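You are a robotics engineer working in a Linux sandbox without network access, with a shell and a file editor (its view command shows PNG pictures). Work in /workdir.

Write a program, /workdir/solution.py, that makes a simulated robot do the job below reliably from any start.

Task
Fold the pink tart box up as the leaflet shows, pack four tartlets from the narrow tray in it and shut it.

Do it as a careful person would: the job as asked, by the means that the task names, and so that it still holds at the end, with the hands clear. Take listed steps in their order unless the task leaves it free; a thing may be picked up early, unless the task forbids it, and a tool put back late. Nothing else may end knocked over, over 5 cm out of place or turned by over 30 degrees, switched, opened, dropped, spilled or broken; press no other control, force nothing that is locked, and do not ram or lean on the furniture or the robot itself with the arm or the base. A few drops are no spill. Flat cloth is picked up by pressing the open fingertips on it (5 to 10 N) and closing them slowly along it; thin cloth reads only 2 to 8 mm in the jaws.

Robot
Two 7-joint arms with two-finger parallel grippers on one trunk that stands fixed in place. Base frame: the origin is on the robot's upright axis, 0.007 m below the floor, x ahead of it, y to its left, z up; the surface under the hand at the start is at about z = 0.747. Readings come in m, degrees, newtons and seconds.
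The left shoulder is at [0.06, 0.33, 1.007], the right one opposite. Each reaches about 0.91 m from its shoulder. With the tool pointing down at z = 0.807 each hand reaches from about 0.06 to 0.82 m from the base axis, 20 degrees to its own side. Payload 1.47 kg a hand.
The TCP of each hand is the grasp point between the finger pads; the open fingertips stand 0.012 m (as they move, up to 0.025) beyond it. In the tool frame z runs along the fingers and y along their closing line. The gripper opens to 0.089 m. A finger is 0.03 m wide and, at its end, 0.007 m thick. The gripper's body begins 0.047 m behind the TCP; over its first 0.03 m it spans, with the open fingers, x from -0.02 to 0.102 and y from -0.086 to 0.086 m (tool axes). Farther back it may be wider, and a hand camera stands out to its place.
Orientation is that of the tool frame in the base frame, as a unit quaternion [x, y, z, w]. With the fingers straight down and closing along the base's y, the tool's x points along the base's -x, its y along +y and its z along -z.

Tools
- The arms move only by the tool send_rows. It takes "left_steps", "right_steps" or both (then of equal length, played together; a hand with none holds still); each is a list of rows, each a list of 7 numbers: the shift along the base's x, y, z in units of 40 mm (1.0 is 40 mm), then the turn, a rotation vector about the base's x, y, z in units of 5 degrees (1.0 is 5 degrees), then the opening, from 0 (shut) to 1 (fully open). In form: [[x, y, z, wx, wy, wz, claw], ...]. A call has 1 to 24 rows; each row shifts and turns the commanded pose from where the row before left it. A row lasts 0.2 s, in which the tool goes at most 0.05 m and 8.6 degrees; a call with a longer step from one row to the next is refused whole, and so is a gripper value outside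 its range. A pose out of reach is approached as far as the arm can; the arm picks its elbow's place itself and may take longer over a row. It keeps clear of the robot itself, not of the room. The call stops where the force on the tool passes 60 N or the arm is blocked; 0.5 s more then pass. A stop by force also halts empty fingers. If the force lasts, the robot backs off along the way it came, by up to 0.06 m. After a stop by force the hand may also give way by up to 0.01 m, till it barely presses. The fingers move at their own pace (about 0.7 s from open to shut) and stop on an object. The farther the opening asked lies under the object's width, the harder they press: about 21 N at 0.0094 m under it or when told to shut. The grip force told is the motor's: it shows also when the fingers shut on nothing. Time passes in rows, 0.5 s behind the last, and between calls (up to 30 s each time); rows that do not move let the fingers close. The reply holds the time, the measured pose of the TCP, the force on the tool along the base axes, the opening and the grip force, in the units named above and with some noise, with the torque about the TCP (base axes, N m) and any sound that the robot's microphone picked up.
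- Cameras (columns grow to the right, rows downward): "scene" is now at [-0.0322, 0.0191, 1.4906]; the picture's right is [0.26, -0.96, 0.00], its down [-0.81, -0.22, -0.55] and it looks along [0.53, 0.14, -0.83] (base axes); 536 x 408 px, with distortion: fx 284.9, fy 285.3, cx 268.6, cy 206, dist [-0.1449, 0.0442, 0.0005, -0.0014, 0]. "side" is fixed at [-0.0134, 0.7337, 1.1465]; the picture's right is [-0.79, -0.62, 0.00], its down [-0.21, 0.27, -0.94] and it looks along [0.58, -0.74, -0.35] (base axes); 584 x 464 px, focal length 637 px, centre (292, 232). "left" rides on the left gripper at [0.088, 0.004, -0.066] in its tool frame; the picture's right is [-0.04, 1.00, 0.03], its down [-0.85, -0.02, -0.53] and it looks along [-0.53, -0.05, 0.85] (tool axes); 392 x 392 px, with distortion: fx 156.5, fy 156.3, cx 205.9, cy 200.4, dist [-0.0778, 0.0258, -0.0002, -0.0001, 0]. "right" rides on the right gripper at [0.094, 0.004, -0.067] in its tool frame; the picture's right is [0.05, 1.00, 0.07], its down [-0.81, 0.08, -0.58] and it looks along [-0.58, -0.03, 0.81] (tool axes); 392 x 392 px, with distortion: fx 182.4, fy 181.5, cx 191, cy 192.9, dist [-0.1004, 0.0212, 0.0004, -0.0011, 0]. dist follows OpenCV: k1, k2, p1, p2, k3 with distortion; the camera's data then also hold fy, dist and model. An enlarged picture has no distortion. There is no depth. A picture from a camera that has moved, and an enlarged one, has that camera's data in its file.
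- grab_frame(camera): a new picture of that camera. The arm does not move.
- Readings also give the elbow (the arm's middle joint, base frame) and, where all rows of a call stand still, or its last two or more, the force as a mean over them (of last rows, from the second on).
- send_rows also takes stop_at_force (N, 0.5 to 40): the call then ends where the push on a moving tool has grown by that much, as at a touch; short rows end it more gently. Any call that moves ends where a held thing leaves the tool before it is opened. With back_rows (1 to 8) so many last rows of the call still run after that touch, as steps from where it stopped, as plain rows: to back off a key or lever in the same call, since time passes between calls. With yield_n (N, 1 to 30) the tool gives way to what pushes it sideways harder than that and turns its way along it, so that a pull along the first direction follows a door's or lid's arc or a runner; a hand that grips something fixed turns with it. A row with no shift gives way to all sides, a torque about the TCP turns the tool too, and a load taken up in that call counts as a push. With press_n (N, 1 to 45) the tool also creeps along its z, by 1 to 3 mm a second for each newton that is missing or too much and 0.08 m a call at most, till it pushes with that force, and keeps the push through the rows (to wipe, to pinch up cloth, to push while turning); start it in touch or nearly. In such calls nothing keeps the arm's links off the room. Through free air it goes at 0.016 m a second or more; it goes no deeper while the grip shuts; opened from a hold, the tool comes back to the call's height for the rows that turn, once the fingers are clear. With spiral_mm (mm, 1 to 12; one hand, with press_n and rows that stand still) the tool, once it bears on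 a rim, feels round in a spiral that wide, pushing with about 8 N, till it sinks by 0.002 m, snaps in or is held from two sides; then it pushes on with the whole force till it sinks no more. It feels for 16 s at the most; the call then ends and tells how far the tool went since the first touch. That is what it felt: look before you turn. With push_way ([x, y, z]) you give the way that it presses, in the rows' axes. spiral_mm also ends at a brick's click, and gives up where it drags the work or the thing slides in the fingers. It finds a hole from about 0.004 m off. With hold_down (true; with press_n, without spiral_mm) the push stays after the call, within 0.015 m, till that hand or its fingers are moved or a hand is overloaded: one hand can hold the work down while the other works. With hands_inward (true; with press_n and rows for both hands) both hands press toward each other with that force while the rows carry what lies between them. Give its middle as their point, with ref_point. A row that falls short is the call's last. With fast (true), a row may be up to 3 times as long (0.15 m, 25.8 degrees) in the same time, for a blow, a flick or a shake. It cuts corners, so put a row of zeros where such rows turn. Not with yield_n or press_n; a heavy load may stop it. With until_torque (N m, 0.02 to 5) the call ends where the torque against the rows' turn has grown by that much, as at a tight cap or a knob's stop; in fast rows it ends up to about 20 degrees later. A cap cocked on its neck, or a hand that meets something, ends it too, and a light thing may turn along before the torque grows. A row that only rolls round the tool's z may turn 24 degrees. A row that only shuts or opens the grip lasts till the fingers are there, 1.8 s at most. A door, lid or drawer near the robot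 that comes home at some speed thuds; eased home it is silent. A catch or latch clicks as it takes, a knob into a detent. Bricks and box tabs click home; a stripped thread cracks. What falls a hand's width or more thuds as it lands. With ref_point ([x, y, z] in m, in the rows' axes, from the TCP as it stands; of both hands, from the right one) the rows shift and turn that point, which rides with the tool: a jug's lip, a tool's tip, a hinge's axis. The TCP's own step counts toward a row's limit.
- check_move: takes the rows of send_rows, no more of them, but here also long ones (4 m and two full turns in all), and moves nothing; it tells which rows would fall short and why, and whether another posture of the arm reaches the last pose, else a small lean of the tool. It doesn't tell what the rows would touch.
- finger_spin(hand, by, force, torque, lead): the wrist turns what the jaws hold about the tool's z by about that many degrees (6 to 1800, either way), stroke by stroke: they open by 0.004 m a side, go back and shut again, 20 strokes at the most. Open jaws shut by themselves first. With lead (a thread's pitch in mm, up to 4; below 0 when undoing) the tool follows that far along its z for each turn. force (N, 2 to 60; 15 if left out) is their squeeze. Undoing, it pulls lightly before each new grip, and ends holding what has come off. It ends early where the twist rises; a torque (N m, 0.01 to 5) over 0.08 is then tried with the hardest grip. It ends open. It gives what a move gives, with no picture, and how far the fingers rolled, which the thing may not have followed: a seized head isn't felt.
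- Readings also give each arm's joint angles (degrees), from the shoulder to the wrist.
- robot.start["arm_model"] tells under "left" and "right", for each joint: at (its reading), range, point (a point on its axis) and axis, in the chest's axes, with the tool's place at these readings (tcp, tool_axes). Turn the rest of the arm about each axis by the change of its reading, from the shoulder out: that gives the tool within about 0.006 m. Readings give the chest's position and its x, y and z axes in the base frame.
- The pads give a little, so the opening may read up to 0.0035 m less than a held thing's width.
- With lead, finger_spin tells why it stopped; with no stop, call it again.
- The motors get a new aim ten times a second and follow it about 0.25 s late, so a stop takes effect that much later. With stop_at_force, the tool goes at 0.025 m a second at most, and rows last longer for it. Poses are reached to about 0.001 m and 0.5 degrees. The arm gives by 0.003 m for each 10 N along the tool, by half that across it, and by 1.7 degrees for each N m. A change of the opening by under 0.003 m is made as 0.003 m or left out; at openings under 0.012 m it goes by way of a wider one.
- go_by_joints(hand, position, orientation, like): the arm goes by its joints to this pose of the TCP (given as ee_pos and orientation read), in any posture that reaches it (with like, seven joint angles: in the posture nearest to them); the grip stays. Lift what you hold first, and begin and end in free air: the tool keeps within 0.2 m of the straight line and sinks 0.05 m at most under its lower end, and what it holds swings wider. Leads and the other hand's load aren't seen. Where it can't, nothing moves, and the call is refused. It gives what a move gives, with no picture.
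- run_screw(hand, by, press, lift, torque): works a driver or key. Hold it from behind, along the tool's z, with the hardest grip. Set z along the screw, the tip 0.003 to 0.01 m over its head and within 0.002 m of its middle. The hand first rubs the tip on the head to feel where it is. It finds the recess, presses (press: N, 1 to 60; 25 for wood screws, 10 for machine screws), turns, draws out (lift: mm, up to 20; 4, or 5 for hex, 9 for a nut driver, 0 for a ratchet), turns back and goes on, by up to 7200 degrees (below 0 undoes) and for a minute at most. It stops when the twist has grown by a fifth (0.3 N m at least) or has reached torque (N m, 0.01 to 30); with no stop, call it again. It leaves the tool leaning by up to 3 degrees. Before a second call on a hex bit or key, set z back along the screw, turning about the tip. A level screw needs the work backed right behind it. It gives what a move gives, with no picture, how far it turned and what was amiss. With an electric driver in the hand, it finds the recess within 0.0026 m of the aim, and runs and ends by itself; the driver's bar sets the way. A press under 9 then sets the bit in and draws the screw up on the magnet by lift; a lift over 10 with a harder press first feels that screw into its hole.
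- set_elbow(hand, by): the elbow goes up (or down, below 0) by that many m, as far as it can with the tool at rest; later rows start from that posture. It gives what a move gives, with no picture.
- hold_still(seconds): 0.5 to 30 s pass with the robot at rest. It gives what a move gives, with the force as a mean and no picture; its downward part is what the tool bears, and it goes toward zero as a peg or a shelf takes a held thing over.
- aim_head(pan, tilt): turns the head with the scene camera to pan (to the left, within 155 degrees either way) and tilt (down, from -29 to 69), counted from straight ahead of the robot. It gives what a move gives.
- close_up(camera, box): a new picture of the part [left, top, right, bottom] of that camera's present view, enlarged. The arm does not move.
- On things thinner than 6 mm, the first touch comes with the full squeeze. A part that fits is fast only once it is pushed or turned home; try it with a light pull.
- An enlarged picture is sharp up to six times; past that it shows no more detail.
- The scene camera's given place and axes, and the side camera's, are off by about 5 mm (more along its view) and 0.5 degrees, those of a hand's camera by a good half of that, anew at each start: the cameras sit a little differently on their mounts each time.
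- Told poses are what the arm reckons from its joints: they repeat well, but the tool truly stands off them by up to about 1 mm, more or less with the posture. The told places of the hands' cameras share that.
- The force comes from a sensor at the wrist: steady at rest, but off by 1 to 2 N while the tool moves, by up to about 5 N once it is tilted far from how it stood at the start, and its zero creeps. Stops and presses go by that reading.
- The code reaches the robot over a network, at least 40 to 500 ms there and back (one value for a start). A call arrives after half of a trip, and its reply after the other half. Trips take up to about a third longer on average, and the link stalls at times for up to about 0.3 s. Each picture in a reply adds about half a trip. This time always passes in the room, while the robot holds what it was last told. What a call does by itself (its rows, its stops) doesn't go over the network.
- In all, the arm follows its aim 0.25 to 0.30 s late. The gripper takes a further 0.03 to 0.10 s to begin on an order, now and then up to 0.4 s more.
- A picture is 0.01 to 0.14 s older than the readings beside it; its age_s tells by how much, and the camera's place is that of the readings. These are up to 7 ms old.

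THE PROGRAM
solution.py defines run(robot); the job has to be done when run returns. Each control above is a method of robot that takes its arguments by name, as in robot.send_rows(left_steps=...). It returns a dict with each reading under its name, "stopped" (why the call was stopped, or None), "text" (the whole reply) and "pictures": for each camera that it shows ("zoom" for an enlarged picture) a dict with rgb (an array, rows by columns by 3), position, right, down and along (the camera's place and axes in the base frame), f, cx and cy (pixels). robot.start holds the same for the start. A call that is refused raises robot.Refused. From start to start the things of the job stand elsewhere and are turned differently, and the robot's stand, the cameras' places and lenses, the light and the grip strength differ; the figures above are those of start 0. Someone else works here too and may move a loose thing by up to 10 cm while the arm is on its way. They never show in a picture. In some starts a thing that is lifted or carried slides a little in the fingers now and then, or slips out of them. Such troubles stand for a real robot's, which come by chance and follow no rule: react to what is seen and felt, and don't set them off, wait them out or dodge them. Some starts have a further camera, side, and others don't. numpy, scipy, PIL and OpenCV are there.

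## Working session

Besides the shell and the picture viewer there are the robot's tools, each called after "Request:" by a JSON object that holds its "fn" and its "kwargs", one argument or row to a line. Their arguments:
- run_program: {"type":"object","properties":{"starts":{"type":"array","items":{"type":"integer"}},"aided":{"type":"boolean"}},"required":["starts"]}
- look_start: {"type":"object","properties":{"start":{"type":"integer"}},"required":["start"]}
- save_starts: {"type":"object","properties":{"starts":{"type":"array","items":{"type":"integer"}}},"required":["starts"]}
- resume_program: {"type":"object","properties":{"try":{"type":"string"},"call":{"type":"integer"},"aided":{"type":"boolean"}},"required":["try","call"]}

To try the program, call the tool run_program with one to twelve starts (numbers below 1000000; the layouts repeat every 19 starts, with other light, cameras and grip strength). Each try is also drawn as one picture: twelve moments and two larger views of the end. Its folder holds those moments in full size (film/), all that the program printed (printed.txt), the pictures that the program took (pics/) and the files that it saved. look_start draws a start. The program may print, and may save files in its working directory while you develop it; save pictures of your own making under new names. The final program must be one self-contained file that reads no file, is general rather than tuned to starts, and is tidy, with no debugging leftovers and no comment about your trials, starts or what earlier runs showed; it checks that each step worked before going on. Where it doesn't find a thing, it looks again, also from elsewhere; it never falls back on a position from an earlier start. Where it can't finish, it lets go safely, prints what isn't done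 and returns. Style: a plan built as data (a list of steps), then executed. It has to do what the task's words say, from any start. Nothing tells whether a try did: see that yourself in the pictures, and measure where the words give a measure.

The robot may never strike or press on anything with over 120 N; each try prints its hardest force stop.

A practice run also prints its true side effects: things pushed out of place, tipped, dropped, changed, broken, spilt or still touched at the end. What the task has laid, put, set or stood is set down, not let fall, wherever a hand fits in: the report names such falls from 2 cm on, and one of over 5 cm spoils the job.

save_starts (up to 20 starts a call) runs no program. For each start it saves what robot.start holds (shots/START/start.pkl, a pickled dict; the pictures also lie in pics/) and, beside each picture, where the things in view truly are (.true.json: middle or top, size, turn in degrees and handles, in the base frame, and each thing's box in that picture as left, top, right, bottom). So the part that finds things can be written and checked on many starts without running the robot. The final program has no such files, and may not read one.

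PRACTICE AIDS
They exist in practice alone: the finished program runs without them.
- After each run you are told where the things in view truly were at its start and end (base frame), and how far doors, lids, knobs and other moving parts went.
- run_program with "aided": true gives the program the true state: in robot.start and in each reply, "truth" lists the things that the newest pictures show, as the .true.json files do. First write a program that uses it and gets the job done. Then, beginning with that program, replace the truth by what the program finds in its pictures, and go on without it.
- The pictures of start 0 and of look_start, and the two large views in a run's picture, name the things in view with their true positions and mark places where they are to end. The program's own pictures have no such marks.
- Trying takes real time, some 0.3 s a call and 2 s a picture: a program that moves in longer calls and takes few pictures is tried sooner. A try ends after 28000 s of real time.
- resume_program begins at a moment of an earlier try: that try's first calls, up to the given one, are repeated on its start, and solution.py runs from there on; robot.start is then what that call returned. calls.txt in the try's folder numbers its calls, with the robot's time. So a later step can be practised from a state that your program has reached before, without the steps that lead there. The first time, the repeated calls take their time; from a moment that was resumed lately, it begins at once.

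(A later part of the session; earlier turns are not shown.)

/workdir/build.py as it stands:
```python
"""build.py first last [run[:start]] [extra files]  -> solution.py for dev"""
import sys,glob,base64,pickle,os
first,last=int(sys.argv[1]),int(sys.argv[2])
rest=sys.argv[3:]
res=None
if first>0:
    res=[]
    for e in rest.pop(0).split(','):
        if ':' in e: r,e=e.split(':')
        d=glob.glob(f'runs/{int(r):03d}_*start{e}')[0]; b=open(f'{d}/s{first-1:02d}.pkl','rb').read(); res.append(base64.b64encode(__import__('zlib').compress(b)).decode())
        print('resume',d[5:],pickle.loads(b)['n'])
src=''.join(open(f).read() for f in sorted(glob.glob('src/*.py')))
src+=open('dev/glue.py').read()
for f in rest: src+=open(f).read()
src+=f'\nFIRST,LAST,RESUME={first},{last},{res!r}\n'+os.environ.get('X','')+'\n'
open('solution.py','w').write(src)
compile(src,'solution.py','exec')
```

Request:
{"fn": "run_program", "kwargs": {
  "starts": [210,211,212,213,214,215,216,217,218,221]
}}

```text
start 210: the program ran to its end; ended at 1122 s after 678 calls; force stops 0; side effects: none; picture: runs/105_start210/film.png
truly, at the start (base frame, m): pink tart box middle [0.573, -0.135, 0.736], turned 170.0 degrees; tartlet middle [0.664, 0.092, 0.751], turned 82.0 degrees; pink tart box inside top [0.572, -0.137, 0.737], turned 170.0 degrees; tartlet middle [0.792, 0.076, 0.751], turned 159.0 degrees; tartlet middle [0.729, 0.104, 0.751], turned 52.0 degrees; tartlet middle [0.569, 0.15, 0.751], turned 33.0 degrees; pink tart box right back ear middle [0.441, -0.229, 0.736], turned to 0.0 degrees (shut 90.0, open 0.0); pink tart box right side middle [0.461, -0.115, 0.736], turned to -0.0 degrees (shut 90.0, open 0.0); pink tart box back wall middle [0.551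, -0.25, 0.736], turned to -0.0 degrees (shut 90.0, open 0.0); seal ring middle [0.444, 0.247, 0.739], turned -107.0 degrees; pink tart box right lid wing middle [0.428, -0.346, 0.736], turned to 0.0 degrees (shut 90.0, open 0.0); pump barrel middle [0.559, 0.253, 0.761], turned -99.0 degrees; pink tart box lid middle [0.531, -0.361, 0.736], turned to 0.0 degrees (shut 90.0, open 0.0); pink tart box right front ear middle [0.483, 0.0, 0.736], turned to -0.0 degrees (shut 90.0, open 0.0); plunger spring middle [0.618, 0.214, 0.748], turned -84.0 degrees; drip tray middle [0.476, 0.337, 0.744], turned -92.0 degrees
truly, at the end (base frame, m): pink tart box middle [0.512, -0.084, 0.736], turned -177.0 degrees; tartlet middle [0.548, -0.114, 0.749], turned 148.0 degrees; pink tart box inside top [0.512, -0.085, 0.737], turned -177.0 degrees; tartlet middle [0.545, -0.044, 0.749], turned 91.0 degrees; tartlet middle [0.481, -0.118, 0.749], turned 40.0 degrees; tartlet middle [0.475, -0.049, 0.749], turned 1.0 degrees; drip tray middle [0.476, 0.337, 0.744], turned -92.0 degrees; seal ring middle [0.444, 0.247, 0.739], turned -107.0 degrees; hopper lid middle [0.484, 0.603, 0.748], turned -44.0 degrees; pink tart box right back ear middle [0.46, -0.174, 0.763], turned to 89.6 degrees (shut 90.0, open 0.0); pump barrel middle [0.559, 0.253, 0.761], turned -99.0 degrees; pink tart box back wall middle [0.517, -0.175, 0.763], turned to 87.8 degrees (shut 90.0, open 0.0)
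truly, parts that move: pink tart box right back ear turns from 90 (shut) to 0 (open) degrees: 0 at the start, -27.7 to 154.3 on the way, 89.6 at the end; pink tart box right side turns from 90 (shut) to 0 (open) degrees: -0 at the start, -0 to 150.1 on the way, 89.4 at the end; pink tart box back wall turns from 90 (shut) to 0 (open) degrees: -0 at the start, -0.2 to 90.5 on the way, 87.8 at the end; pink tart box right lid wing turns from 90 (shut) to 0 (open) degrees: 0 at the start, 0 to 164.3 on the way, 92.5 at the end; pink tart box lid turns from 90 (shut) to 0 (open) degrees: 0 at the start, 0 to 93.1 on the way, 93.1 at the end; pink tart box right front ear turns from 90 (shut) to 0 (open) degrees: -0 at the start, -27.7 to 151 on the way, 89.6 at the end; pink tart box front wall turns from 90 (shut) to 0 (open) degrees: -0 at the start, -0 to 90.5 on the way, 89.5 at the end; pink tart box left back ear turns from 90 (shut) to 0 (open) degrees: 0 at the start, -27.7 to 151.8 on the way, 89.5 at the end
The box is packed and shut.

start 211: the program ran to its end; ended at 1573 s after 1092 calls; force stops 0; side effects: none; picture: runs/105_start211/film.png
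truly, at the start (base frame, m): pink tart box middle [0.516, -0.158, 0.734], turned 163.0 degrees; tartlet middle [0.7, 0.127, 0.748], turned -165.0 degrees; pink tart box inside top [0.516, -0.159, 0.735], turned 163.0 degrees; tartlet middle [0.578, 0.19, 0.748], turned 14.0 degrees; tartlet middle [0.778, 0.099, 0.748], turned 109.0 degrees; tartlet middle [0.63, 0.149, 0.748], turned 11.0 degrees; pink tart box right side middle [0.408, -0.124, 0.734], turned to -0.0 degrees (shut 90.0, open 0.0); pink tart box right front ear middle [0.443, -0.013, 0.734], turned to -0.0 degrees (shut 90.0, open 0.0); pink tart box front wall middle [0.551, -0.046, 0.734], turned to -0.0 degrees (shut 90.0, open 0.0); pink tart box wall top middle [0.56, -0.018, 0.734], turned to -0.0 degrees (shut 90.0, open 0.0); pink tart box right back ear middle [0.375, -0.235, 0.734], turned to 0.0 degrees (shut 90.0, open 0.0); seal ring middle [0.504, 0.264, 0.737], turned -70.0 degrees; pink tart box back wall middle [0.482, -0.269, 0.734], turned to -0.0 degrees (shut 90.0, open 0.0); pink tart box inner wall middle [0.568, 0.01, 0.734], turned to -0.0 degrees (shut 90.0, open 0.0); pump barrel middle [0.591, 0.317, 0.758], turned -117.0 degrees; pink tart box left side middle [0.625, -0.191, 0.734], turned to -0.0 degrees (shut 90.0, open 0.0)
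truly, at the end (base frame, m): pink tart box middle [0.484, -0.034, 0.734], turned -178.0 degrees; tartlet middle [0.519, -0.062, 0.746], turned 97.0 degrees; pink tart box inside top [0.484, -0.035, 0.735], turned -178.0 degrees; tartlet middle [0.518, 0.007, 0.746], turned -88.0 degrees; tartlet middle [0.452, -0.065, 0.746], turned -72.0 degrees; tartlet middle [0.448, 0.003, 0.746], turned -19.0 degrees; drip tray middle [0.533, 0.419, 0.742], turned -154.0 degrees; seal ring middle [0.504, 0.264, 0.737], turned -70.0 degrees; pump barrel middle [0.591, 0.317, 0.758], turned -117.0 degrees; pink tart box right back ear middle [0.43, -0.124, 0.761], turned to 89.6 degrees (shut 90.0, open 0.0)
truly, parts that move: pink tart box right side turns from 90 (shut) to 0 (open) degrees: -0 at the start, -0 to 151.2 on the way, 89.4 at the end; pink tart box right front ear turns from 90 (shut) to 0 (open) degrees: -0 at the start, -32.5 to 151.8 on the way, 89.6 at the end; pink tart box front wall turns from 90 (shut) to 0 (open) degrees: -0 at the start, -0 to 90.5 on the way, 89.5 at the end; pink tart box wall top turns from 90 (shut) to 0 (open) degrees: -0 at the start, -2.6 to 89 on the way, 87.5 at the end; pink tart box right back ear turns from 90 (shut) to 0 (open) degrees: 0 at the start, -32.4 to 150.6 on the way, 89.6 at the end; pink tart box back wall turns from 90 (shut) to 0 (open) degrees: -0 at the start, -1.7 to 90.4 on the way, 89.3 at the end; pink tart box inner wall turns from 90 (shut) to 0 (open) degrees: -0 at the start, -0 to 126.4 on the way, 91.7 at the end; pink tart box left side turns from 90 (shut) to 0 (open) degrees: -0 at the start, -0 to 149.5 on the way, 89.4 at the end
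peel the near side: the left hand does not feel the card
peel the near side: the left hand does not feel the card
peel the near side: the left hand does not feel the card
raise the near side: the near side stays flat
peel the near side: the left hand does not feel the card
peel the near side: the left hand does not feel the card
peel the near side: the left hand does not feel the card
raise the near side: the near side stays flat
peel the near side: the left hand does not feel the card
peel the near side: the left hand does not feel the card
peel the near side: the left hand does not feel the card
raise the near side: the near side stays flat
peel the near side: the left hand does not feel the card
peel the near side: the left hand does not feel the card
peel the near side: the left hand does not feel the card
raise the near side: the near side stays flat
peel the near side: the left hand does not feel the card
peel the near side: the left hand does not feel the card
peel the near side: the left hand does not feel the card
raise the near side: the near side stays flat
The box is packed and shut.

start 212: the program ran to its end; ended at 1123 s after 733 calls; force stops 0; side effects: none; picture: runs/105_start212/film.png
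truly, at the start (base frame, m): pink tart box middle [0.45, -0.176, 0.737], turned 158.0 degrees; tartlet middle [0.648, 0.056, 0.751], turned -130.0 degrees; pink tart box inside top [0.449, -0.177, 0.738], turned 158.0 degrees; tartlet middle [0.401, 0.098, 0.751], turned 19.0 degrees; tartlet middle [0.553, 0.078, 0.751], turned 49.0 degrees; tartlet middle [0.467, 0.099, 0.751], turned 12.0 degrees; pump barrel middle [0.399, 0.244, 0.762], turned -97.0 degrees; pump plunger middle [0.544, 0.263, 0.796], turned -84.0 degrees; plunger spring middle [0.476, 0.223, 0.749], turned -88.0 degrees; plunger knob middle [0.465, 0.282, 0.749], turned 96.0 degrees; pink tart box right side middle [0.345, -0.133, 0.737], turned to -0.0 degrees (shut 90.0, open 0.0); pink tart box front wall middle [0.494, -0.067, 0.737], turned to -0.0 degrees (shut 90.0, open 0.0); seal ring middle [0.334, 0.201, 0.74], turned -91.0 degrees; pump nozzle middle [0.538, 0.318, 0.764], turned -84.0 degrees; pink tart box wall top middle [0.505, -0.04, 0.737], turned to -0.0 degrees (shut 90.0, open 0.0); pink tart box right front ear middle [0.389, -0.025, 0.737], turned to -0.0 degrees (shut 90.0, open 0.0)
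truly, at the end (base frame, m): pink tart box middle [0.462, -0.153, 0.737], turned -177.0 degrees; tartlet middle [0.497, -0.187, 0.749], turned -163.0 degrees; pink tart box inside top [0.462, -0.154, 0.738], turned -177.0 degrees; tartlet middle [0.495, -0.115, 0.749], turned 127.0 degrees; tartlet middle [0.428, -0.188, 0.749], turned 70.0 degrees; tartlet middle [0.426, -0.121, 0.749], turned -13.0 degrees; drip tray middle [0.374, 0.338, 0.745], turned -106.0 degrees; pump barrel middle [0.399, 0.244, 0.762], turned -97.0 degrees; pink tart box right back ear middle [0.409, -0.243, 0.764], turned to 89.6 degrees (shut 90.0, open 0.0); custard pump stand middle [0.493, 0.463, 0.773], turned -111.0 degrees; hopper lid middle [0.343, 0.605, 0.749], turned -42.0 degrees; plunger knob middle [0.465, 0.282, 0.749], turned 96.0 degrees; pink tart box back wall middle [0.467, -0.243, 0.764], turned to 87.9 degrees (shut 90.0, open 0.0); pump nozzle middle [0.538, 0.318, 0.764], turned -84.0 degrees; seal ring middle [0.334, 0.201, 0.74], turned -91.0 degrees; pink tart box right lid wing middle [0.381, -0.159, 0.767], turned to 91.9 degrees (shut 90.0, open 0.0)
truly, parts that move: pink tart box right side turns from 90 (shut) to 0 (open) degrees: -0 at the start, -0 to 151.2 on the way, 89.5 at the end; pink tart box front wall turns from 90 (shut) to 0 (open) degrees: -0 at the start, -0 to 90.5 on the way, 89.5 at the end; pink tart box wall top turns from 90 (shut) to 0 (open) degrees: -0 at the start, -2.2 to 89.4 on the way, 87.8 at the end; pink tart box right front ear turns from 90 (shut) to 0 (open) degrees: -0 at the start, -32.6 to 151.4 on the way, 89.6 at the end; pink tart box inner wall turns from 90 (shut) to 0 (open) degrees: -0 at the start, -0.1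 to 130.9 on the way, 91.4 at the end; pink tart box right back ear turns from 90 (shut) to 0 (open) degrees: 0 at the start, -32.5 to 154.4 on the way, 89.6 at the end; pink tart box back wall turns from 90 (shut) to 0 (open) degrees: -0 at the start, -0.4 to 90.5 on the way, 87.9 at the end; pink tart box left side turns from 90 (shut) to 0 (open) degrees: -0 at the start, -0 to 149.9 on the way, 89.5 at the end
The box is packed and shut.

start 213: the program ran to its end; ended at 1266 s after 712 calls; force stops 0; side effects: none; picture: runs/105_start213/film.png
truly, at the start (base frame, m): pink tart box middle [0.421, -0.1, 0.746], turned -173.0 degrees; tartlet middle [0.612, 0.142, 0.761], turned -129.0 degrees; pink tart box inside top [0.421, -0.101, 0.747], turned -173.0 degrees; tartlet middle [0.455, 0.144, 0.761], turned 172.0 degrees; tartlet middle [0.525, 0.17, 0.761], turned 168.0 degrees; tartlet middle [0.365, 0.179, 0.761], turned -55.0 degrees; pump barrel middle [0.439, 0.273, 0.771], turned -106.0 degrees; plunger spring middle [0.5, 0.246, 0.758], turned -74.0 degrees; plunger knob middle [0.501, 0.321, 0.759], turned 125.0 degrees; pump plunger middle [0.593, 0.31, 0.804], turned -101.0 degrees; pink tart box left side middle [0.533, -0.086, 0.746], turned to -0.0 degrees (shut 90.0, open 0.0); seal ring middle [0.375, 0.257, 0.749], turned -119.0 degrees; narrow tray middle [0.504, 0.163, 0.749], turned 84.0 degrees; pink tart box left back ear middle [0.547, -0.201, 0.746], turned to 0.0 degrees (shut 90.0, open 0.0); pump nozzle middle [0.603, 0.363, 0.774], turned -101.0 degrees; pump parts holder middle [0.598, 0.336, 0.757], turned -101.0 degrees
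truly, at the end (base frame, m): pink tart box middle [0.478, -0.112, 0.746], turned -177.0 degrees; tartlet middle [0.513, -0.145, 0.759], turned -122.0 degrees; pink tart box inside top [0.479, -0.114, 0.747], turned -177.0 degrees; tartlet middle [0.511, -0.074, 0.759], turned -154.0 degrees; tartlet middle [0.444, -0.149, 0.759], turned 109.0 degrees; tartlet middle [0.441, -0.078, 0.759], turned -87.0 degrees; drip tray middle [0.357, 0.372, 0.754], turned -47.0 degrees; pump barrel middle [0.439, 0.273, 0.771], turned -106.0 degrees; seal ring middle [0.375, 0.257, 0.749], turned -119.0 degrees; plunger knob middle [0.501, 0.321, 0.759], turned 125.0 degrees; pink tart box right back ear middle [0.425, -0.202, 0.774], turned to 89.8 degrees (shut 90.0, open 0.0); hopper lid middle [0.435, 0.639, 0.758], turned -41.0 degrees; custard pump stand middle [0.554, 0.5, 0.782], turned -99.0 degrees; plunger spring middle [0.5, 0.246, 0.758], turned -74.0 degrees; pink tart box back wall middle [0.483, -0.203, 0.774], turned to 88.0 degrees (shut 90.0, open 0.0); pump plunger middle [0.593, 0.31, 0.804], turned -101.0 degrees
truly, parts that move: pink tart box left side turns from 90 (shut) to 0 (open) degrees: -0 at the start, -0 to 149.5 on the way, 89.5 at the end; pink tart box left back ear turns from 90 (shut) to 0 (open) degrees: 0 at the start, -27.7 to 151.5 on the way, 89.5 at the end; pink tart box inner wall turns from 90 (shut) to 0 (open) degrees: -0 at the start, -0 to 126 on the way, 92.3 at the end; pink tart box wall top turns from 90 (shut) to 0 (open) degrees: -0 at the start, -2.5 to 88.6 on the way, 87 at the end; pink tart box front wall turns from 90 (shut) to 0 (open) degrees: -0 at the start, -0.1 to 90.5 on the way, 89.5 at the end; pink tart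 box left front ear turns from 90 (shut) to 0 (open) degrees: -0 at the start, -27.7 to 147.9 on the way, 89.6 at the end; pink tart box back wall turns from 90 (shut) to 0 (open) degrees: -0 at the start, -0.9 to 90.4 on the way, 88 at the end; pink tart box right side turns from 90 (shut) to 0 (open) degrees: -0 at the start, -0 to 151.5 on the way, 89.5 at the end
The box is packed and shut.

start 214: the program ran to its end; ended at 1080 s after 699 calls; force stops 0; side effects: none; picture: runs/105_start214/film.png
truly, at the start (base frame, m): pink tart box middle [0.409, -0.126, 0.732], turned 156.0 degrees; tartlet middle [0.557, 0.182, 0.746], turned 155.0 degrees; pink tart box inside top [0.409, -0.127, 0.733], turned 156.0 degrees; tartlet middle [0.471, 0.18, 0.746], turned -145.0 degrees; tartlet middle [0.404, 0.226, 0.746], turned 145.0 degrees; tartlet middle [0.335, 0.22, 0.746], turned 87.0 degrees; pink tart box front wall middle [0.457, -0.019, 0.732], turned to -0.0 degrees (shut 90.0, open 0.0); pink tart box wall top middle [0.469, 0.007, 0.732], turned to -0.0 degrees (shut 90.0, open 0.0); pink tart box inner wall middle [0.481, 0.034, 0.732], turned to -0.0 degrees (shut 90.0, open 0.0); pink tart box left front ear middle [0.56, -0.066, 0.732], turned to -0.0 degrees (shut 90.0, open 0.0); pink tart box right front ear middle [0.354, 0.027, 0.732], turned to -0.0 degrees (shut 90.0, open 0.0); pump barrel middle [0.38, 0.315, 0.756], turned -137.0 degrees; pink tart box left side middle [0.512, -0.172, 0.732], turned to -0.0 degrees (shut 90.0, open 0.0); pink tart box right side middle [0.306, -0.079, 0.732], turned to -0.0 degrees (shut 90.0, open 0.0); narrow tray middle [0.445, 0.196, 0.735], turned -107.0 degrees; plunger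 spring middle [0.496, 0.338, 0.744], turned -34.0 degrees
truly, at the end (base frame, m): pink tart box middle [0.485, -0.064, 0.732], turned -178.0 degrees; tartlet middle [0.52, -0.095, 0.744], turned -119.0 degrees; pink tart box inside top [0.485, -0.065, 0.733], turned -178.0 degrees; tartlet middle [0.518, -0.027, 0.744], turned -88.0 degrees; tartlet middle [0.451, -0.1, 0.744], turned 162.0 degrees; tartlet middle [0.449, -0.03, 0.744], turned 114.0 degrees; drip tray middle [0.346, 0.457, 0.74], turned -111.0 degrees; pump barrel middle [0.38, 0.315, 0.756], turned -137.0 degrees; seal ring middle [0.305, 0.333, 0.735], turned -115.0 degrees; plunger knob middle [0.45, 0.441, 0.744], turned 139.0 degrees; plunger spring middle [0.496, 0.338, 0.744], turned -34.0 degrees; pump plunger middle [0.577, 0.381, 0.79], turned -89.0 degrees; pump nozzle middle [0.576, 0.435, 0.759], turned -89.0 degrees; custard pump stand middle [0.524, 0.556, 0.768], turned -85.0 degrees; narrow tray middle [0.445, 0.196, 0.735], turned -107.0 degrees; pump parts holder middle [0.577, 0.408, 0.742], turned -89.0 degrees
truly, parts that move: pink tart box front wall turns from 90 (shut) to 0 (open) degrees: -0 at the start, -0 to 90.5 on the way, 89.5 at the end; pink tart box wall top turns from 90 (shut) to 0 (open) degrees: -0 at the start, -2.3 to 89.9 on the way, 88.3 at the end; pink tart box inner wall turns from 90 (shut) to 0 (open) degrees: -0 at the start, -0 to 128.3 on the way, 90.9 at the end; pink tart box left front ear turns from 90 (shut) to 0 (open) degrees: -0 at the start, -25.7 to 149.7 on the way, 89.6 at the end; pink tart box right front ear turns from 90 (shut) to 0 (open) degrees: -0 at the start, -29.8 to 152.4 on the way, 89.6 at the end; pink tart box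 left side turns from 90 (shut) to 0 (open) degrees: -0 at the start, -0 to 148.4 on the way, 89.4 at the end; pink tart box right side turns from 90 (shut) to 0 (open) degrees: -0 at the start, -0 to 150.7 on the way, 89.6 at the end; pink tart box back wall turns from 90 (shut) to 0 (open) degrees: -0 at the start, -1.4 to 90.4 on the way, 89.1 at the end
The box is packed and shut.

start 215: the program ran to its end; ended at 1194 s after 712 calls; force stops 0; side effects: none; picture: runs/105_start215/film.png
truly, at the start (base frame, m): pink tart box middle [0.347, -0.263, 0.746], turned -180.0 degrees; tartlet middle [0.305, 0.009, 0.76], turned 19.0 degrees; pink tart box inside top [0.347, -0.264, 0.747], turned -180.0 degrees; tartlet middle [0.363, 0.063, 0.76], turned 79.0 degrees; tartlet middle [0.53, 0.103, 0.76], turned 53.0 degrees; tartlet middle [0.461, 0.053, 0.76], turned -78.0 degrees; narrow tray middle [0.415, 0.059, 0.749], turned -75.0 degrees; plunger spring middle [0.386, 0.225, 0.758], turned -139.0 degrees; pump barrel middle [0.358, 0.284, 0.771], turned -95.0 degrees; pump plunger middle [0.501, 0.317, 0.805], turned -65.0 degrees; pink tart box left side middle [0.46, -0.263, 0.746], turned to -0.0 degrees (shut 90.0, open 0.0); pink tart box left front ear middle [0.459, -0.146, 0.746], turned to -0.0 degrees (shut 90.0, open 0.0); pink tart box front wall middle [0.346, -0.146, 0.746], turned to -0.0 degrees (shut 90.0, open 0.0); seal ring middle [0.283, 0.231, 0.749], turned -106.0 degrees; pink tart box wall top middle [0.346, -0.117, 0.746], turned to -0.0 degrees (shut 90.0, open 0.0); pink tart box inner wall middle [0.346, -0.088, 0.746], turned to -0.0 degrees (shut 90.0, open 0.0)
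truly, at the end (base frame, m): pink tart box middle [0.482, -0.207, 0.746], turned -177.0 degrees; tartlet middle [0.519, -0.245, 0.758], turned -1.0 degrees; pink tart box inside top [0.482, -0.209, 0.747], turned -177.0 degrees; tartlet middle [0.514, -0.17, 0.758], turned -121.0 degrees; tartlet middle [0.448, -0.243, 0.758], turned 116.0 degrees; tartlet middle [0.441, -0.173, 0.758], turned 85.0 degrees; drip tray middle [0.288, 0.386, 0.754], turned -31.0 degrees; plunger knob middle [0.383, 0.352, 0.759], turned 128.0 degrees; pump barrel middle [0.358, 0.284, 0.771], turned -95.0 degrees; pump nozzle middle [0.478, 0.367, 0.774], turned -65.0 degrees; pink tart box right back ear middle [0.428, -0.297, 0.773], turned to 90.8 degrees (shut 90.0, open 0.0); custard pump stand middle [0.43, 0.542, 0.783], turned -119.0 degrees; pump plunger middle [0.501, 0.317, 0.805], turned -65.0 degrees; pink tart box back wall middle [0.486, -0.298, 0.773], turned to 88.7 degrees (shut 90.0, open 0.0); seal ring middle [0.283, 0.231, 0.749], turned -106.0 degrees; pink tart box right lid wing middle [0.4, -0.213, 0.776], turned to 91.7 degrees (shut 90.0, open 0.0)
truly, parts that move: pink tart box left side turns from 90 (shut) to 0 (open) degrees: -0 at the start, -0 to 149.9 on the way, 89.4 at the end; pink tart box left front ear turns from 90 (shut) to 0 (open) degrees: -0 at the start, -27.7 to 149.2 on the way, 89.6 at the end; pink tart box front wall turns from 90 (shut) to 0 (open) degrees: -0 at the start, -0 to 90.4 on the way, 89.5 at the end; pink tart box wall top turns from 90 (shut) to 0 (open) degrees: -0 at the start, -2.5 to 88.6 on the way, 87 at the end; pink tart box inner wall turns from 90 (shut) to 0 (open) degrees: -0 at the start, -0.2 to 126.1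 on the way, 92.2 at the end; pink tart box right front ear turns from 90 (shut) to 0 (open) degrees: -0 at the start, -27.7 to 153.2 on the way, 89.6 at the end; pink tart box right side turns from 90 (shut) to 0 (open) degrees: -0 at the start, -0 to 150 on the way, 89.5 at the end; pink tart box back wall turns from 90 (shut) to 0 (open) degrees: -0 at the start, -3 to 90.5 on the way, 88.7 at the end
pack tartlet 2: the tartlet is not where it should be
The box is packed and shut.

start 216: the program ran to its end; ended at 1099 s after 691 calls; force stops 0; side effects: none; picture: runs/105_start216/film.png
truly, at the start (base frame, m): pink tart box middle [0.547, 0.029, 0.742], turned -159.0 degrees; tartlet middle [0.427, 0.247, 0.757], turned 86.0 degrees; pink tart box inside top [0.547, 0.028, 0.743], turned -159.0 degrees; tartlet middle [0.507, 0.272, 0.757], turned 102.0 degrees; tartlet middle [0.686, 0.292, 0.757], turned -66.0 degrees; tartlet middle [0.6, 0.298, 0.757], turned 44.0 degrees; pink tart box back wall middle [0.59, -0.079, 0.742], turned to -0.0 degrees (shut 90.0, open 0.0); pink tart box right back ear middle [0.484, -0.12, 0.742], turned to 0.0 degrees (shut 90.0, open 0.0); pink tart box right side middle [0.442, -0.012, 0.742], turned to -0.0 degrees (shut 90.0, open 0.0); pump barrel middle [0.463, 0.348, 0.766], turned -106.0 degrees; pink tart box lid middle [0.631, -0.184, 0.742], turned to -0.0 degrees (shut 90.0, open 0.0); pink tart box left back ear middle [0.694, -0.037, 0.742], turned to 0.0 degrees (shut 90.0, open 0.0); pink tart box right lid wing middle [0.535, -0.226, 0.742], turned to -0.0 degrees (shut 90.0, open 0.0); plunger knob middle [0.464, 0.413, 0.754], turned 50.0 degrees; pink tart box left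 side middle [0.652, 0.071, 0.742], turned to 0.0 degrees (shut 90.0, open 0.0); plunger spring middle [0.517, 0.352, 0.754], turned -47.0 degrees
truly, at the end (base frame, m): pink tart box middle [0.501, -0.029, 0.742], turned -177.0 degrees; tartlet middle [0.535, -0.06, 0.754], turned -73.0 degrees; pink tart box inside top [0.501, -0.03, 0.743], turned -177.0 degrees; tartlet middle [0.533, 0.007, 0.754], turned 107.0 degrees; tartlet middle [0.467, -0.066, 0.754], turned 145.0 degrees; tartlet middle [0.463, 0.006, 0.754], turned 39.0 degrees; drip tray middle [0.358, 0.472, 0.75], turned -123.0 degrees; pump barrel middle [0.463, 0.348, 0.766], turned -106.0 degrees; seal ring middle [0.325, 0.283, 0.745], turned -65.0 degrees; plunger knob middle [0.464, 0.413, 0.754], turned 50.0 degrees; plunger spring middle [0.517, 0.352, 0.754], turned -47.0 degrees; pump nozzle middle [0.566, 0.457, 0.769], turned -71.0 degrees; pump plunger middle [0.583, 0.407, 0.799], turned -71.0 degrees; pump parts holder middle [0.575, 0.432, 0.752], turned -71.0 degrees; custard pump stand middle [0.487, 0.638, 0.777], turned -107.0 degrees
truly, parts that move: pink tart box back wall turns from 90 (shut) to 0 (open) degrees: -0 at the start, -0.4 to 90.4 on the way, 88.4 at the end; pink tart box right back ear turns from 90 (shut) to 0 (open) degrees: 0 at the start, -30.5 to 148.5 on the way, 89.5 at the end; pink tart box right side turns from 90 (shut) to 0 (open) degrees: -0 at the start, -0 to 150.8 on the way, 89.5 at the end; pink tart box lid turns from 90 (shut) to 0 (open) degrees: -0 at the start, -1.7 to 93.4 on the way, 93.4 at the end; pink tart box left back ear turns from 90 (shut) to 0 (open) degrees: 0 at the start, -24 to 150 on the way, 89.5 at the end;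 pink tart box right lid wing turns from 90 (shut) to 0 (open) degrees: -0 at the start, -0 to 161.9 on the way, 91 at the end; pink tart box left side turns from 90 (shut) to 0 (open) degrees: 0 at the start, 0 to 147.8 on the way, 89.4 at the end; pink tart box right front ear turns from 90 (shut) to 0 (open) degrees: -0 at the start, -30.6 to 151.6 on the way, 89.6 at the end
The box is packed and shut.

start 217: the program ran to its end; ended at 1151 s after 681 calls; force stops 0; side effects: none; picture: runs/105_start217/film.png
truly, at the start (base frame, m): pink tart box middle [0.47, -0.168, 0.738], turned 178.0 degrees; tartlet middle [0.513, 0.119, 0.752], turned -90.0 degrees; pink tart box inside top [0.47, -0.17, 0.739], turned 178.0 degrees; tartlet middle [0.576, 0.134, 0.752], turned 33.0 degrees; tartlet middle [0.433, 0.111, 0.752], turned -46.0 degrees; tartlet middle [0.669, 0.14, 0.752], turned -6.0 degrees; pump barrel middle [0.382, 0.239, 0.762], turned -145.0 degrees; pink tart box right side middle [0.357, -0.165, 0.738], turned to -0.0 degrees (shut 90.0, open 0.0); pink tart box back wall middle [0.466, -0.285, 0.738], turned to -0.0 degrees (shut 90.0, open 0.0); plunger spring middle [0.476, 0.268, 0.749], turned -117.0 degrees; pink tart box right back ear middle [0.353, -0.281, 0.738], turned to 0.0 degrees (shut 90.0, open 0.0); pump plunger middle [0.589, 0.27, 0.795], turned -112.0 degrees; pink tart box front wall middle [0.473, -0.052, 0.738], turned to -0.0 degrees (shut 90.0, open 0.0); pink tart box right front ear middle [0.361, -0.048, 0.738], turned to -0.0 degrees (shut 90.0, open 0.0); narrow tray middle [0.545, 0.112, 0.741], turned -88.0 degrees; pink tart box left side middle [0.583, -0.172, 0.738], turned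 to -0.0 degrees (shut 90.0, open 0.0)
truly, at the end (base frame, m): pink tart box middle [0.486, -0.138, 0.738], turned -178.0 degrees; tartlet middle [0.522, -0.17, 0.75], turned -19.0 degrees; pink tart box inside top [0.486, -0.14, 0.739], turned -178.0 degrees; tartlet middle [0.519, -0.102, 0.75], turned 70.0 degrees; tartlet middle [0.452, -0.176, 0.75], turned -32.0 degrees; tartlet middle [0.447, -0.104, 0.75], turned -78.0 degrees; drip tray middle [0.357, 0.385, 0.746], turned -75.0 degrees; seal ring middle [0.329, 0.288, 0.741], turned -130.0 degrees; pump barrel middle [0.382, 0.239, 0.762], turned -145.0 degrees; plunger knob middle [0.49, 0.36, 0.75], turned 48.0 degrees; hopper lid middle [0.372, 0.598, 0.749], turned -57.0 degrees; custard pump stand middle [0.495, 0.498, 0.773], turned -131.0 degrees; pink tart box right back ear middle [0.432, -0.228, 0.765], turned to 89.6 degrees (shut 90.0, open 0.0); plunger spring middle [0.476, 0.268, 0.749], turned -117.0 degrees; pink tart box back wall middle [0.489, -0.228, 0.765], turned to 89.7 degrees (shut 90.0, open 0.0); pink tart box right lid wing middle [0.405, -0.142, 0.768], turned to 92.8 degrees (shut 90.0, open 0.0)
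truly, parts that move: pink tart box right side turns from 90 (shut) to 0 (open) degrees: -0 at the start, -0 to 150.7 on the way, 89.3 at the end; pink tart box back wall turns from 90 (shut) to 0 (open) degrees: -0 at the start, -2 to 90.5 on the way, 89.7 at the end; pink tart box right back ear turns from 90 (shut) to 0 (open) degrees: 0 at the start, -30 to 152.3 on the way, 89.6 at the end; pink tart box front wall turns from 90 (shut) to 0 (open) degrees: -0 at the start, -0 to 90.5 on the way, 89.5 at the end; pink tart box right front ear turns from 90 (shut) to 0 (open) degrees: -0 at the start, -30.1 to 151.5 on the way, 89.6 at the end; pink tart box left side turns from 90 (shut) to 0 (open) degrees: -0 at the start, -0 to 149.9 on the way, 89.3 at the end; pink tart box inner wall turns from 90 (shut) to 0 (open) degrees: -0 at the start, -0 to 125.8 on the way, 93.4 at the end; pink tart box wall top turns from 90 (shut) to 0 (open) degrees: -0 at the start, -1.7 to 87.4 on the way, 85.8 at the end
The box is packed and shut.

start 218: the program ran to its end; ended at 1065 s after 695 calls; force stops 0; side effects: none; picture: runs/105_start218/film.png
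truly, at the start (base frame, m): pink tart box middle [0.417, -0.219, 0.743], turned 168.0 degrees; tartlet middle [0.627, 0.046, 0.757], turned -89.0 degrees; pink tart box inside top [0.417, -0.22, 0.744], turned 168.0 degrees; tartlet middle [0.546, 0.079, 0.757], turned 10.0 degrees; tartlet middle [0.473, 0.093, 0.757], turned -27.0 degrees; tartlet middle [0.391, 0.089, 0.757], turned 175.0 degrees; pump barrel middle [0.461, 0.181, 0.766], turned -62.0 degrees; pink tart box left side middle [0.528, -0.242, 0.743], turned to -0.0 degrees (shut 90.0, open 0.0); pink tart box back wall middle [0.393, -0.333, 0.743], turned to -0.0 degrees (shut 90.0, open 0.0); pink tart box left back ear middle [0.504, -0.355, 0.743], turned to 0.0 degrees (shut 90.0, open 0.0); seal ring middle [0.375, 0.219, 0.746], turned -144.0 degrees; pink tart box front wall middle [0.44, -0.105, 0.743], turned to -0.0 degrees (shut 90.0, open 0.0); pink tart box left front ear middle [0.551, -0.128, 0.743], turned to -0.0 degrees (shut 90.0, open 0.0); pink tart box right side middle [0.306, -0.196, 0.743], turned to -0.0 degrees (shut 90.0, open 0.0); pink tart box wall top middle [0.446, -0.076, 0.743], turned to -0.0 degrees (shut 90.0, open 0.0); narrow tray middle [0.518, 0.066, 0.746], turned -109.0 degrees
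truly, at the end (base frame, m): pink tart box middle [0.494, -0.17, 0.743], turned -178.0 degrees; tartlet middle [0.527, -0.202, 0.755], turned -81.0 degrees; pink tart box inside top [0.494, -0.171, 0.744], turned -178.0 degrees; tartlet middle [0.525, -0.135, 0.755], turned 87.0 degrees; tartlet middle [0.457, -0.207, 0.755], turned 51.0 degrees; tartlet middle [0.454, -0.136, 0.755], turned 144.0 degrees; pink tart box right back ear middle [0.44, -0.259, 0.77], turned to 89.6 degrees (shut 90.0, open 0.0); drip tray middle [0.473, 0.343, 0.75], turned -132.0 degrees; hopper lid middle [0.45, 0.551, 0.754], turned -40.0 degrees; seal ring middle [0.375, 0.219, 0.746], turned -144.0 degrees; pink tart box back wall middle [0.497, -0.26, 0.77], turned to 87.9 degrees (shut 90.0, open 0.0); pink tart box right lid wing middle [0.412, -0.176, 0.773], turned to 91.5 degrees (shut 90.0, open 0.0); pink tart box right side middle [0.407, -0.173, 0.77], turned to 89.5 degrees (shut 90.0, open 0.0); pink tart box lid middle [0.494, -0.175, 0.794], turned to 93.8 degrees (shut 90.0, open 0.0); pump barrel middle [0.461, 0.181, 0.766], turned -62.0 degrees; pink tart box left back ear middle [0.554, -0.255, 0.77], turned to 89.5 degrees (shut 90.0, open 0.0)
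truly, parts that move: pink tart box left side turns from 90 (shut) to 0 (open) degrees: -0 at the start, -0 to 150 on the way, 89.5 at the end; pink tart box back wall turns from 90 (shut) to 0 (open) degrees: -0 at the start, -0.9 to 90.4 on the way, 87.9 at the end; pink tart box left back ear turns from 90 (shut) to 0 (open) degrees: 0 at the start, -27.7 to 150.4 on the way, 89.5 at the end; pink tart box front wall turns from 90 (shut) to 0 (open) degrees: -0 at the start, -0 to 90.5 on the way, 89.5 at the end; pink tart box left front ear turns from 90 (shut) to 0 (open) degrees: -0 at the start, -27.7 to 148.3 on the way, 89.6 at the end; pink tart box right side turns from 90 (shut) to 0 (open) degrees: -0 at the start, -0 to 151 on the way, 89.5 at the end; pink tart box wall top turns from 90 (shut) to 0 (open) degrees: -0 at the start, -2.2 to 90.6 on the way, 89 at the end; pink tart box inner wall turns from 90 (shut) to 0 (open) degrees: -0 at the start, -0.1 to 126.5 on the way, 90.2 at the end
The box is packed and shut.

start 221: the program ran to its end; ended at 1133 s after 734 calls; force stops 0; side effects: none; picture: runs/105_start221/film.png
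truly, at the start (base frame, m): pink tart box middle [0.527, -0.195, 0.74], turned -175.0 degrees; tartlet middle [0.478, 0.125, 0.755], turned -68.0 degrees; pink tart box inside top [0.527, -0.197, 0.741], turned -175.0 degrees; tartlet middle [0.616, 0.15, 0.755], turned 0.0 degrees; tartlet middle [0.533, 0.156, 0.755], turned -179.0 degrees; tartlet middle [0.711, 0.155, 0.755], turned -173.0 degrees; pink tart box back wall middle [0.537, -0.312, 0.74], turned to -0.0 degrees (shut 90.0, open 0.0); pink tart box left side middle [0.64, -0.186, 0.74], turned to -0.0 degrees (shut 90.0, open 0.0); pink tart box left back ear middle [0.649, -0.301, 0.74], turned to 0.0 degrees (shut 90.0, open 0.0); pump barrel middle [0.498, 0.242, 0.765], turned -75.0 degrees; plunger spring middle [0.502, 0.312, 0.752], turned -118.0 degrees; seal ring middle [0.371, 0.29, 0.743], turned -56.0 degrees; pink tart box right side middle [0.414, -0.205, 0.74], turned to -0.0 degrees (shut 90.0, open 0.0); pink tart box right back ear middle [0.424, -0.321, 0.74], turned to 0.0 degrees (shut 90.0, open 0.0); pink tart box front wall middle [0.517, -0.079, 0.74], turned to -0.0 degrees (shut 90.0, open 0.0); pink tart box lid middle [0.546, -0.424, 0.74], turned to 0.0 degrees (shut 90.0, open 0.0)
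truly, at the end (base frame, m): pink tart box middle [0.528, -0.09, 0.74], turned -177.0 degrees; tartlet middle [0.566, -0.121, 0.753], turned -165.0 degrees; pink tart box inside top [0.528, -0.091, 0.741], turned -177.0 degrees; tartlet middle [0.561, -0.05, 0.753], turned 58.0 degrees; tartlet middle [0.498, -0.121, 0.753], turned 180.0 degrees; tartlet middle [0.491, -0.053, 0.753], turned -100.0 degrees; drip tray middle [0.42, 0.389, 0.748], turned -83.0 degrees; seal ring middle [0.371, 0.29, 0.743], turned -56.0 degrees; plunger spring middle [0.502, 0.312, 0.752], turned -118.0 degrees; custard pump stand middle [0.514, 0.539, 0.777], turned -133.0 degrees; plunger knob middle [0.542, 0.374, 0.752], turned 111.0 degrees; hopper lid middle [0.365, 0.649, 0.752], turned -101.0 degrees; pump barrel middle [0.498, 0.242, 0.765], turned -75.0 degrees; pink tart box right back ear middle [0.475, -0.179, 0.767], turned to 90.3 degrees (shut 90.0, open 0.0); pump plunger middle [0.637, 0.369, 0.799], turned -89.0 degrees; pump nozzle middle [0.636, 0.424, 0.768], turned -89.0 degrees
truly, parts that move: pink tart box back wall turns from 90 (shut) to 0 (open) degrees: -0 at the start, -0.7 to 90.5 on the way, 88.2 at the end; pink tart box left side turns from 90 (shut) to 0 (open) degrees: -0 at the start, -0 to 149.7 on the way, 89.5 at the end; pink tart box left back ear turns from 90 (shut) to 0 (open) degrees: 0 at the start, -27.7 to 152.3 on the way, 89.5 at the end; pink tart box right side turns from 90 (shut) to 0 (open) degrees: -0 at the start, -0 to 150.2 on the way, 89.7 at the end; pink tart box right back ear turns from 90 (shut) to 0 (open) degrees: 0 at the start, -27.7 to 153.6 on the way, 90.3 at the end; pink tart box front wall turns from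 90 (shut) to 0 (open) degrees: -0 at the start, -0 to 90.5 on the way, 89.5 at the end; pink tart box lid turns from 90 (shut) to 0 (open) degrees: 0 at the start, 0 to 93.8 on the way, 93.8 at the end; pink tart box left front ear turns from 90 (shut) to 0 (open) degrees: -0 at the start, -27.7 to 149.7 on the way, 89.6 at the end
peel the near side: the left hand does not feel the card
The box is packed and shut.
```

```bash
cd /workdir && ls runs/105_start210/film | tail -3; python3 - <<'E'
from PIL import Image
import glob
ims=[]
for r in sorted(glob.glob('runs/105_start*')):
    f=sorted(glob.glob(r+'/film/*'))[-1]; im=Image.open(f).convert('RGB'); w,h=im.size
    ims.append(im.crop((int(w*.3),int(h*.25),int(w*.85),int(h*.8))).resize((390,297)))
M=Image.new('RGB',(390*4,297*3))
for i,im in enumerate(ims): M.paste(im,(390*(i%4),297*(i//4)))
M.save('v/end105.png')
E
X="TRACE=[1]; MARGINS=(7,)" python3 build.py 0 1
```

```text
09_819s.png
10_1009s.png
11_1122s.png
```

View /workdir/v/end105.png

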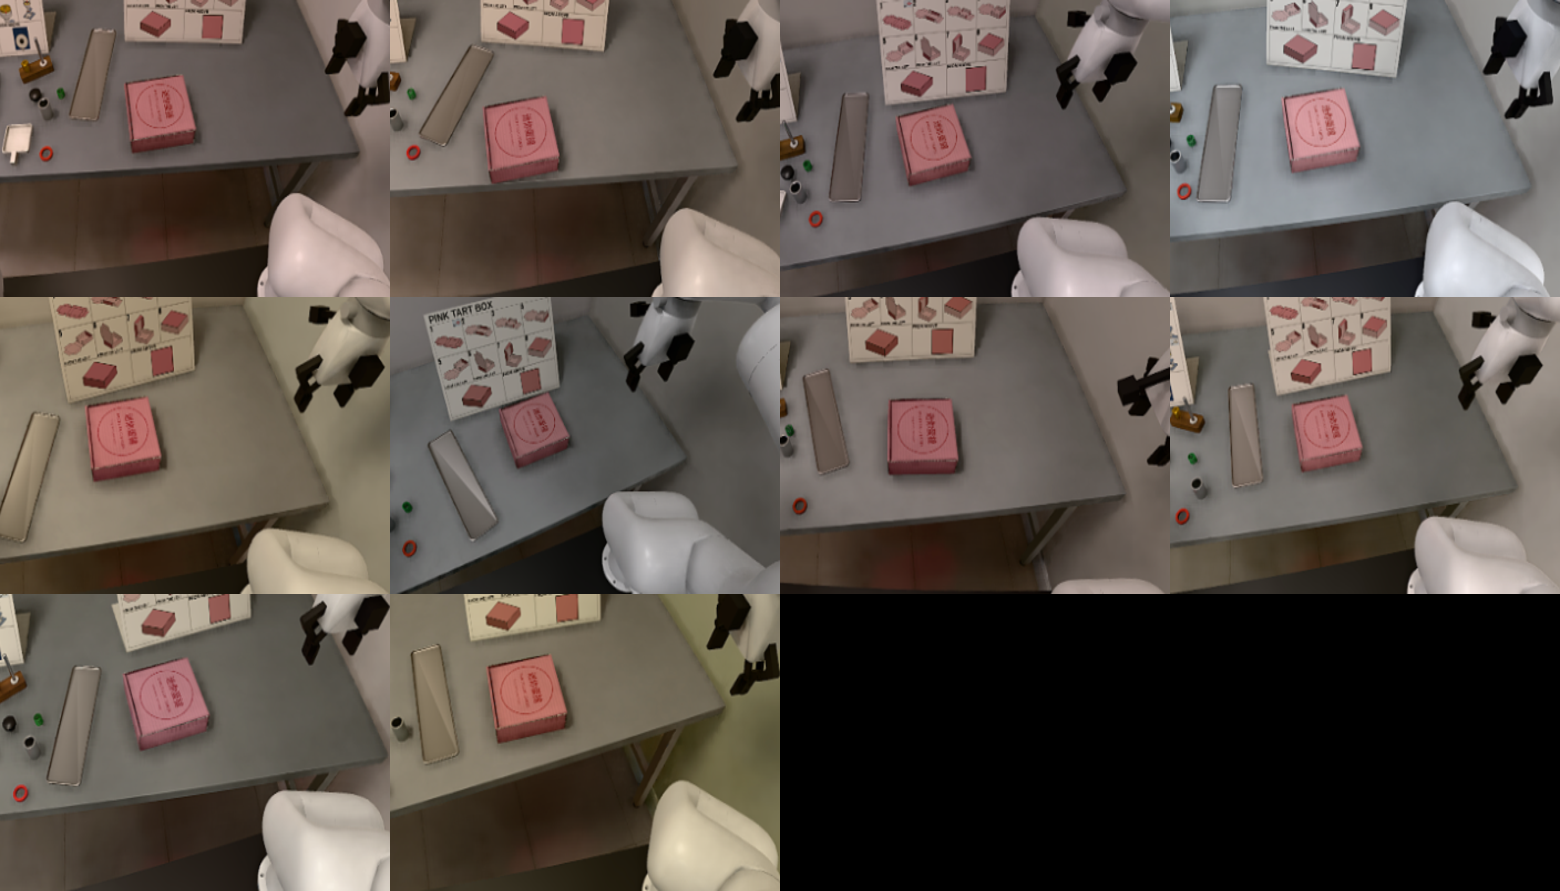

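Request:
{"fn": "run_program", "kwargs": {
  "starts": [211],
  "aided": true
}}

```text
start 211: the program ran to its end; ended at 182 s after 189 calls; force stops 0; side effects: none; picture: runs/106_start211/film.png
truly, at the start (base frame, m): pink tart box middle [0.516, -0.158, 0.734], turned 163.0 degrees; tartlet middle [0.7, 0.127, 0.748], turned -165.0 degrees; pink tart box inside top [0.516, -0.159, 0.735], turned 163.0 degrees; tartlet middle [0.578, 0.19, 0.748], turned 14.0 degrees; tartlet middle [0.778, 0.099, 0.748], turned 109.0 degrees; tartlet middle [0.63, 0.149, 0.748], turned 11.0 degrees; pink tart box right side middle [0.408, -0.124, 0.734], turned to -0.0 degrees (shut 90.0, open 0.0); pink tart box right front ear middle [0.443, -0.013, 0.734], turned to -0.0 degrees (shut 90.0, open 0.0); pink tart box front wall middle [0.551, -0.046, 0.734], turned to -0.0 degrees (shut 90.0, open 0.0); pink tart box wall top middle [0.56, -0.018, 0.734], turned to -0.0 degrees (shut 90.0, open 0.0); pink tart box right back ear middle [0.375, -0.235, 0.734], turned to 0.0 degrees (shut 90.0, open 0.0); seal ring middle [0.504, 0.264, 0.737], turned -70.0 degrees; pink tart box back wall middle [0.482, -0.269, 0.734], turned to -0.0 degrees (shut 90.0, open 0.0); pink tart box inner wall middle [0.568, 0.01, 0.734], turned to -0.0 degrees (shut 90.0, open 0.0); pump barrel middle [0.591, 0.317, 0.758], turned -117.0 degrees; pink tart box left side middle [0.625, -0.191, 0.734], turned to -0.0 degrees (shut 90.0, open 0.0)
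truly, at the end (base frame, m): pink tart box middle [0.516, -0.158, 0.734], turned 163.0 degrees; tartlet middle [0.7, 0.127, 0.748], turned -165.0 degrees; pink tart box inside top [0.516, -0.159, 0.735], turned 163.0 degrees; tartlet middle [0.578, 0.19, 0.748], turned 14.0 degrees; tartlet middle [0.778, 0.099, 0.748], turned 109.0 degrees; tartlet middle [0.63, 0.149, 0.748], turned 11.0 degrees; pink tart box left side middle [0.624, -0.191, 0.734], turned to 0.0 degrees (shut 90.0, open 0.0); pink tart box front wall middle [0.55, -0.046, 0.734], turned to 0.0 degrees (shut 90.0, open 0.0); pink tart box back wall middle [0.482, -0.27, 0.734], turned to -0.0 degrees (shut 90.0, open 0.0); pink tart box left front ear middle [0.658, -0.08, 0.734], turned to 0.0 degrees (shut 90.0, open 0.0); pink tart box left back ear middle [0.59, -0.302, 0.734], turned to 0.0 degrees (shut 90.0, open 0.0); pink tart box wall top middle [0.559, -0.018, 0.734], turned to -0.0 degrees (shut 90.0, open 0.0); pink tart box right side middle [0.408, -0.125, 0.734], turned to 0.0 degrees (shut 90.0, open 0.0); pink tart box inner wall middle [0.567, 0.009, 0.734], turned to -0.0 degrees (shut 90.0, open 0.0); pink tart box right front ear middle [0.442, -0.013, 0.734], turned to 0.0 degrees (shut 90.0, open 0.0); pink tart box right back ear middle [0.374, -0.236, 0.734], turned to 0.0 degrees (shut 90.0, open 0.0)
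truly, parts that move: pink tart box right side turns from 90 (shut) to 0 (open) degrees: -0 at the start, -0 to -0 on the way, 0 at the end; pink tart box right front ear turns from 90 (shut) to 0 (open) degrees: -0 at the start, -0 to -0 on the way, 0 at the end; pink tart box front wall turns from 90 (shut) to 0 (open) degrees: -0 at the start, -0 to -0 on the way, 0 at the end; pink tart box wall top turns from 90 (shut) to 0 (open) degrees: -0 at the start, -0 to -0 on the way, -0 at the end; pink tart box right back ear turns from 90 (shut) to 0 (open) degrees: 0 at the start, 0 to 0 on the way, 0 at the end; pink tart box back wall turns from 90 (shut) to 0 (open) degrees: -0 at the start, -0 to -0 on the way, -0 at the end; pink tart box inner wall turns from 90 (shut) to 0 (open) degrees: -0 at the start, -0 to -0 on the way, -0 at the end; pink tart box left side turns from 90 (shut) to 0 (open) degrees: -0 at the start, -0 to -0 on the way, 0 at the end
```

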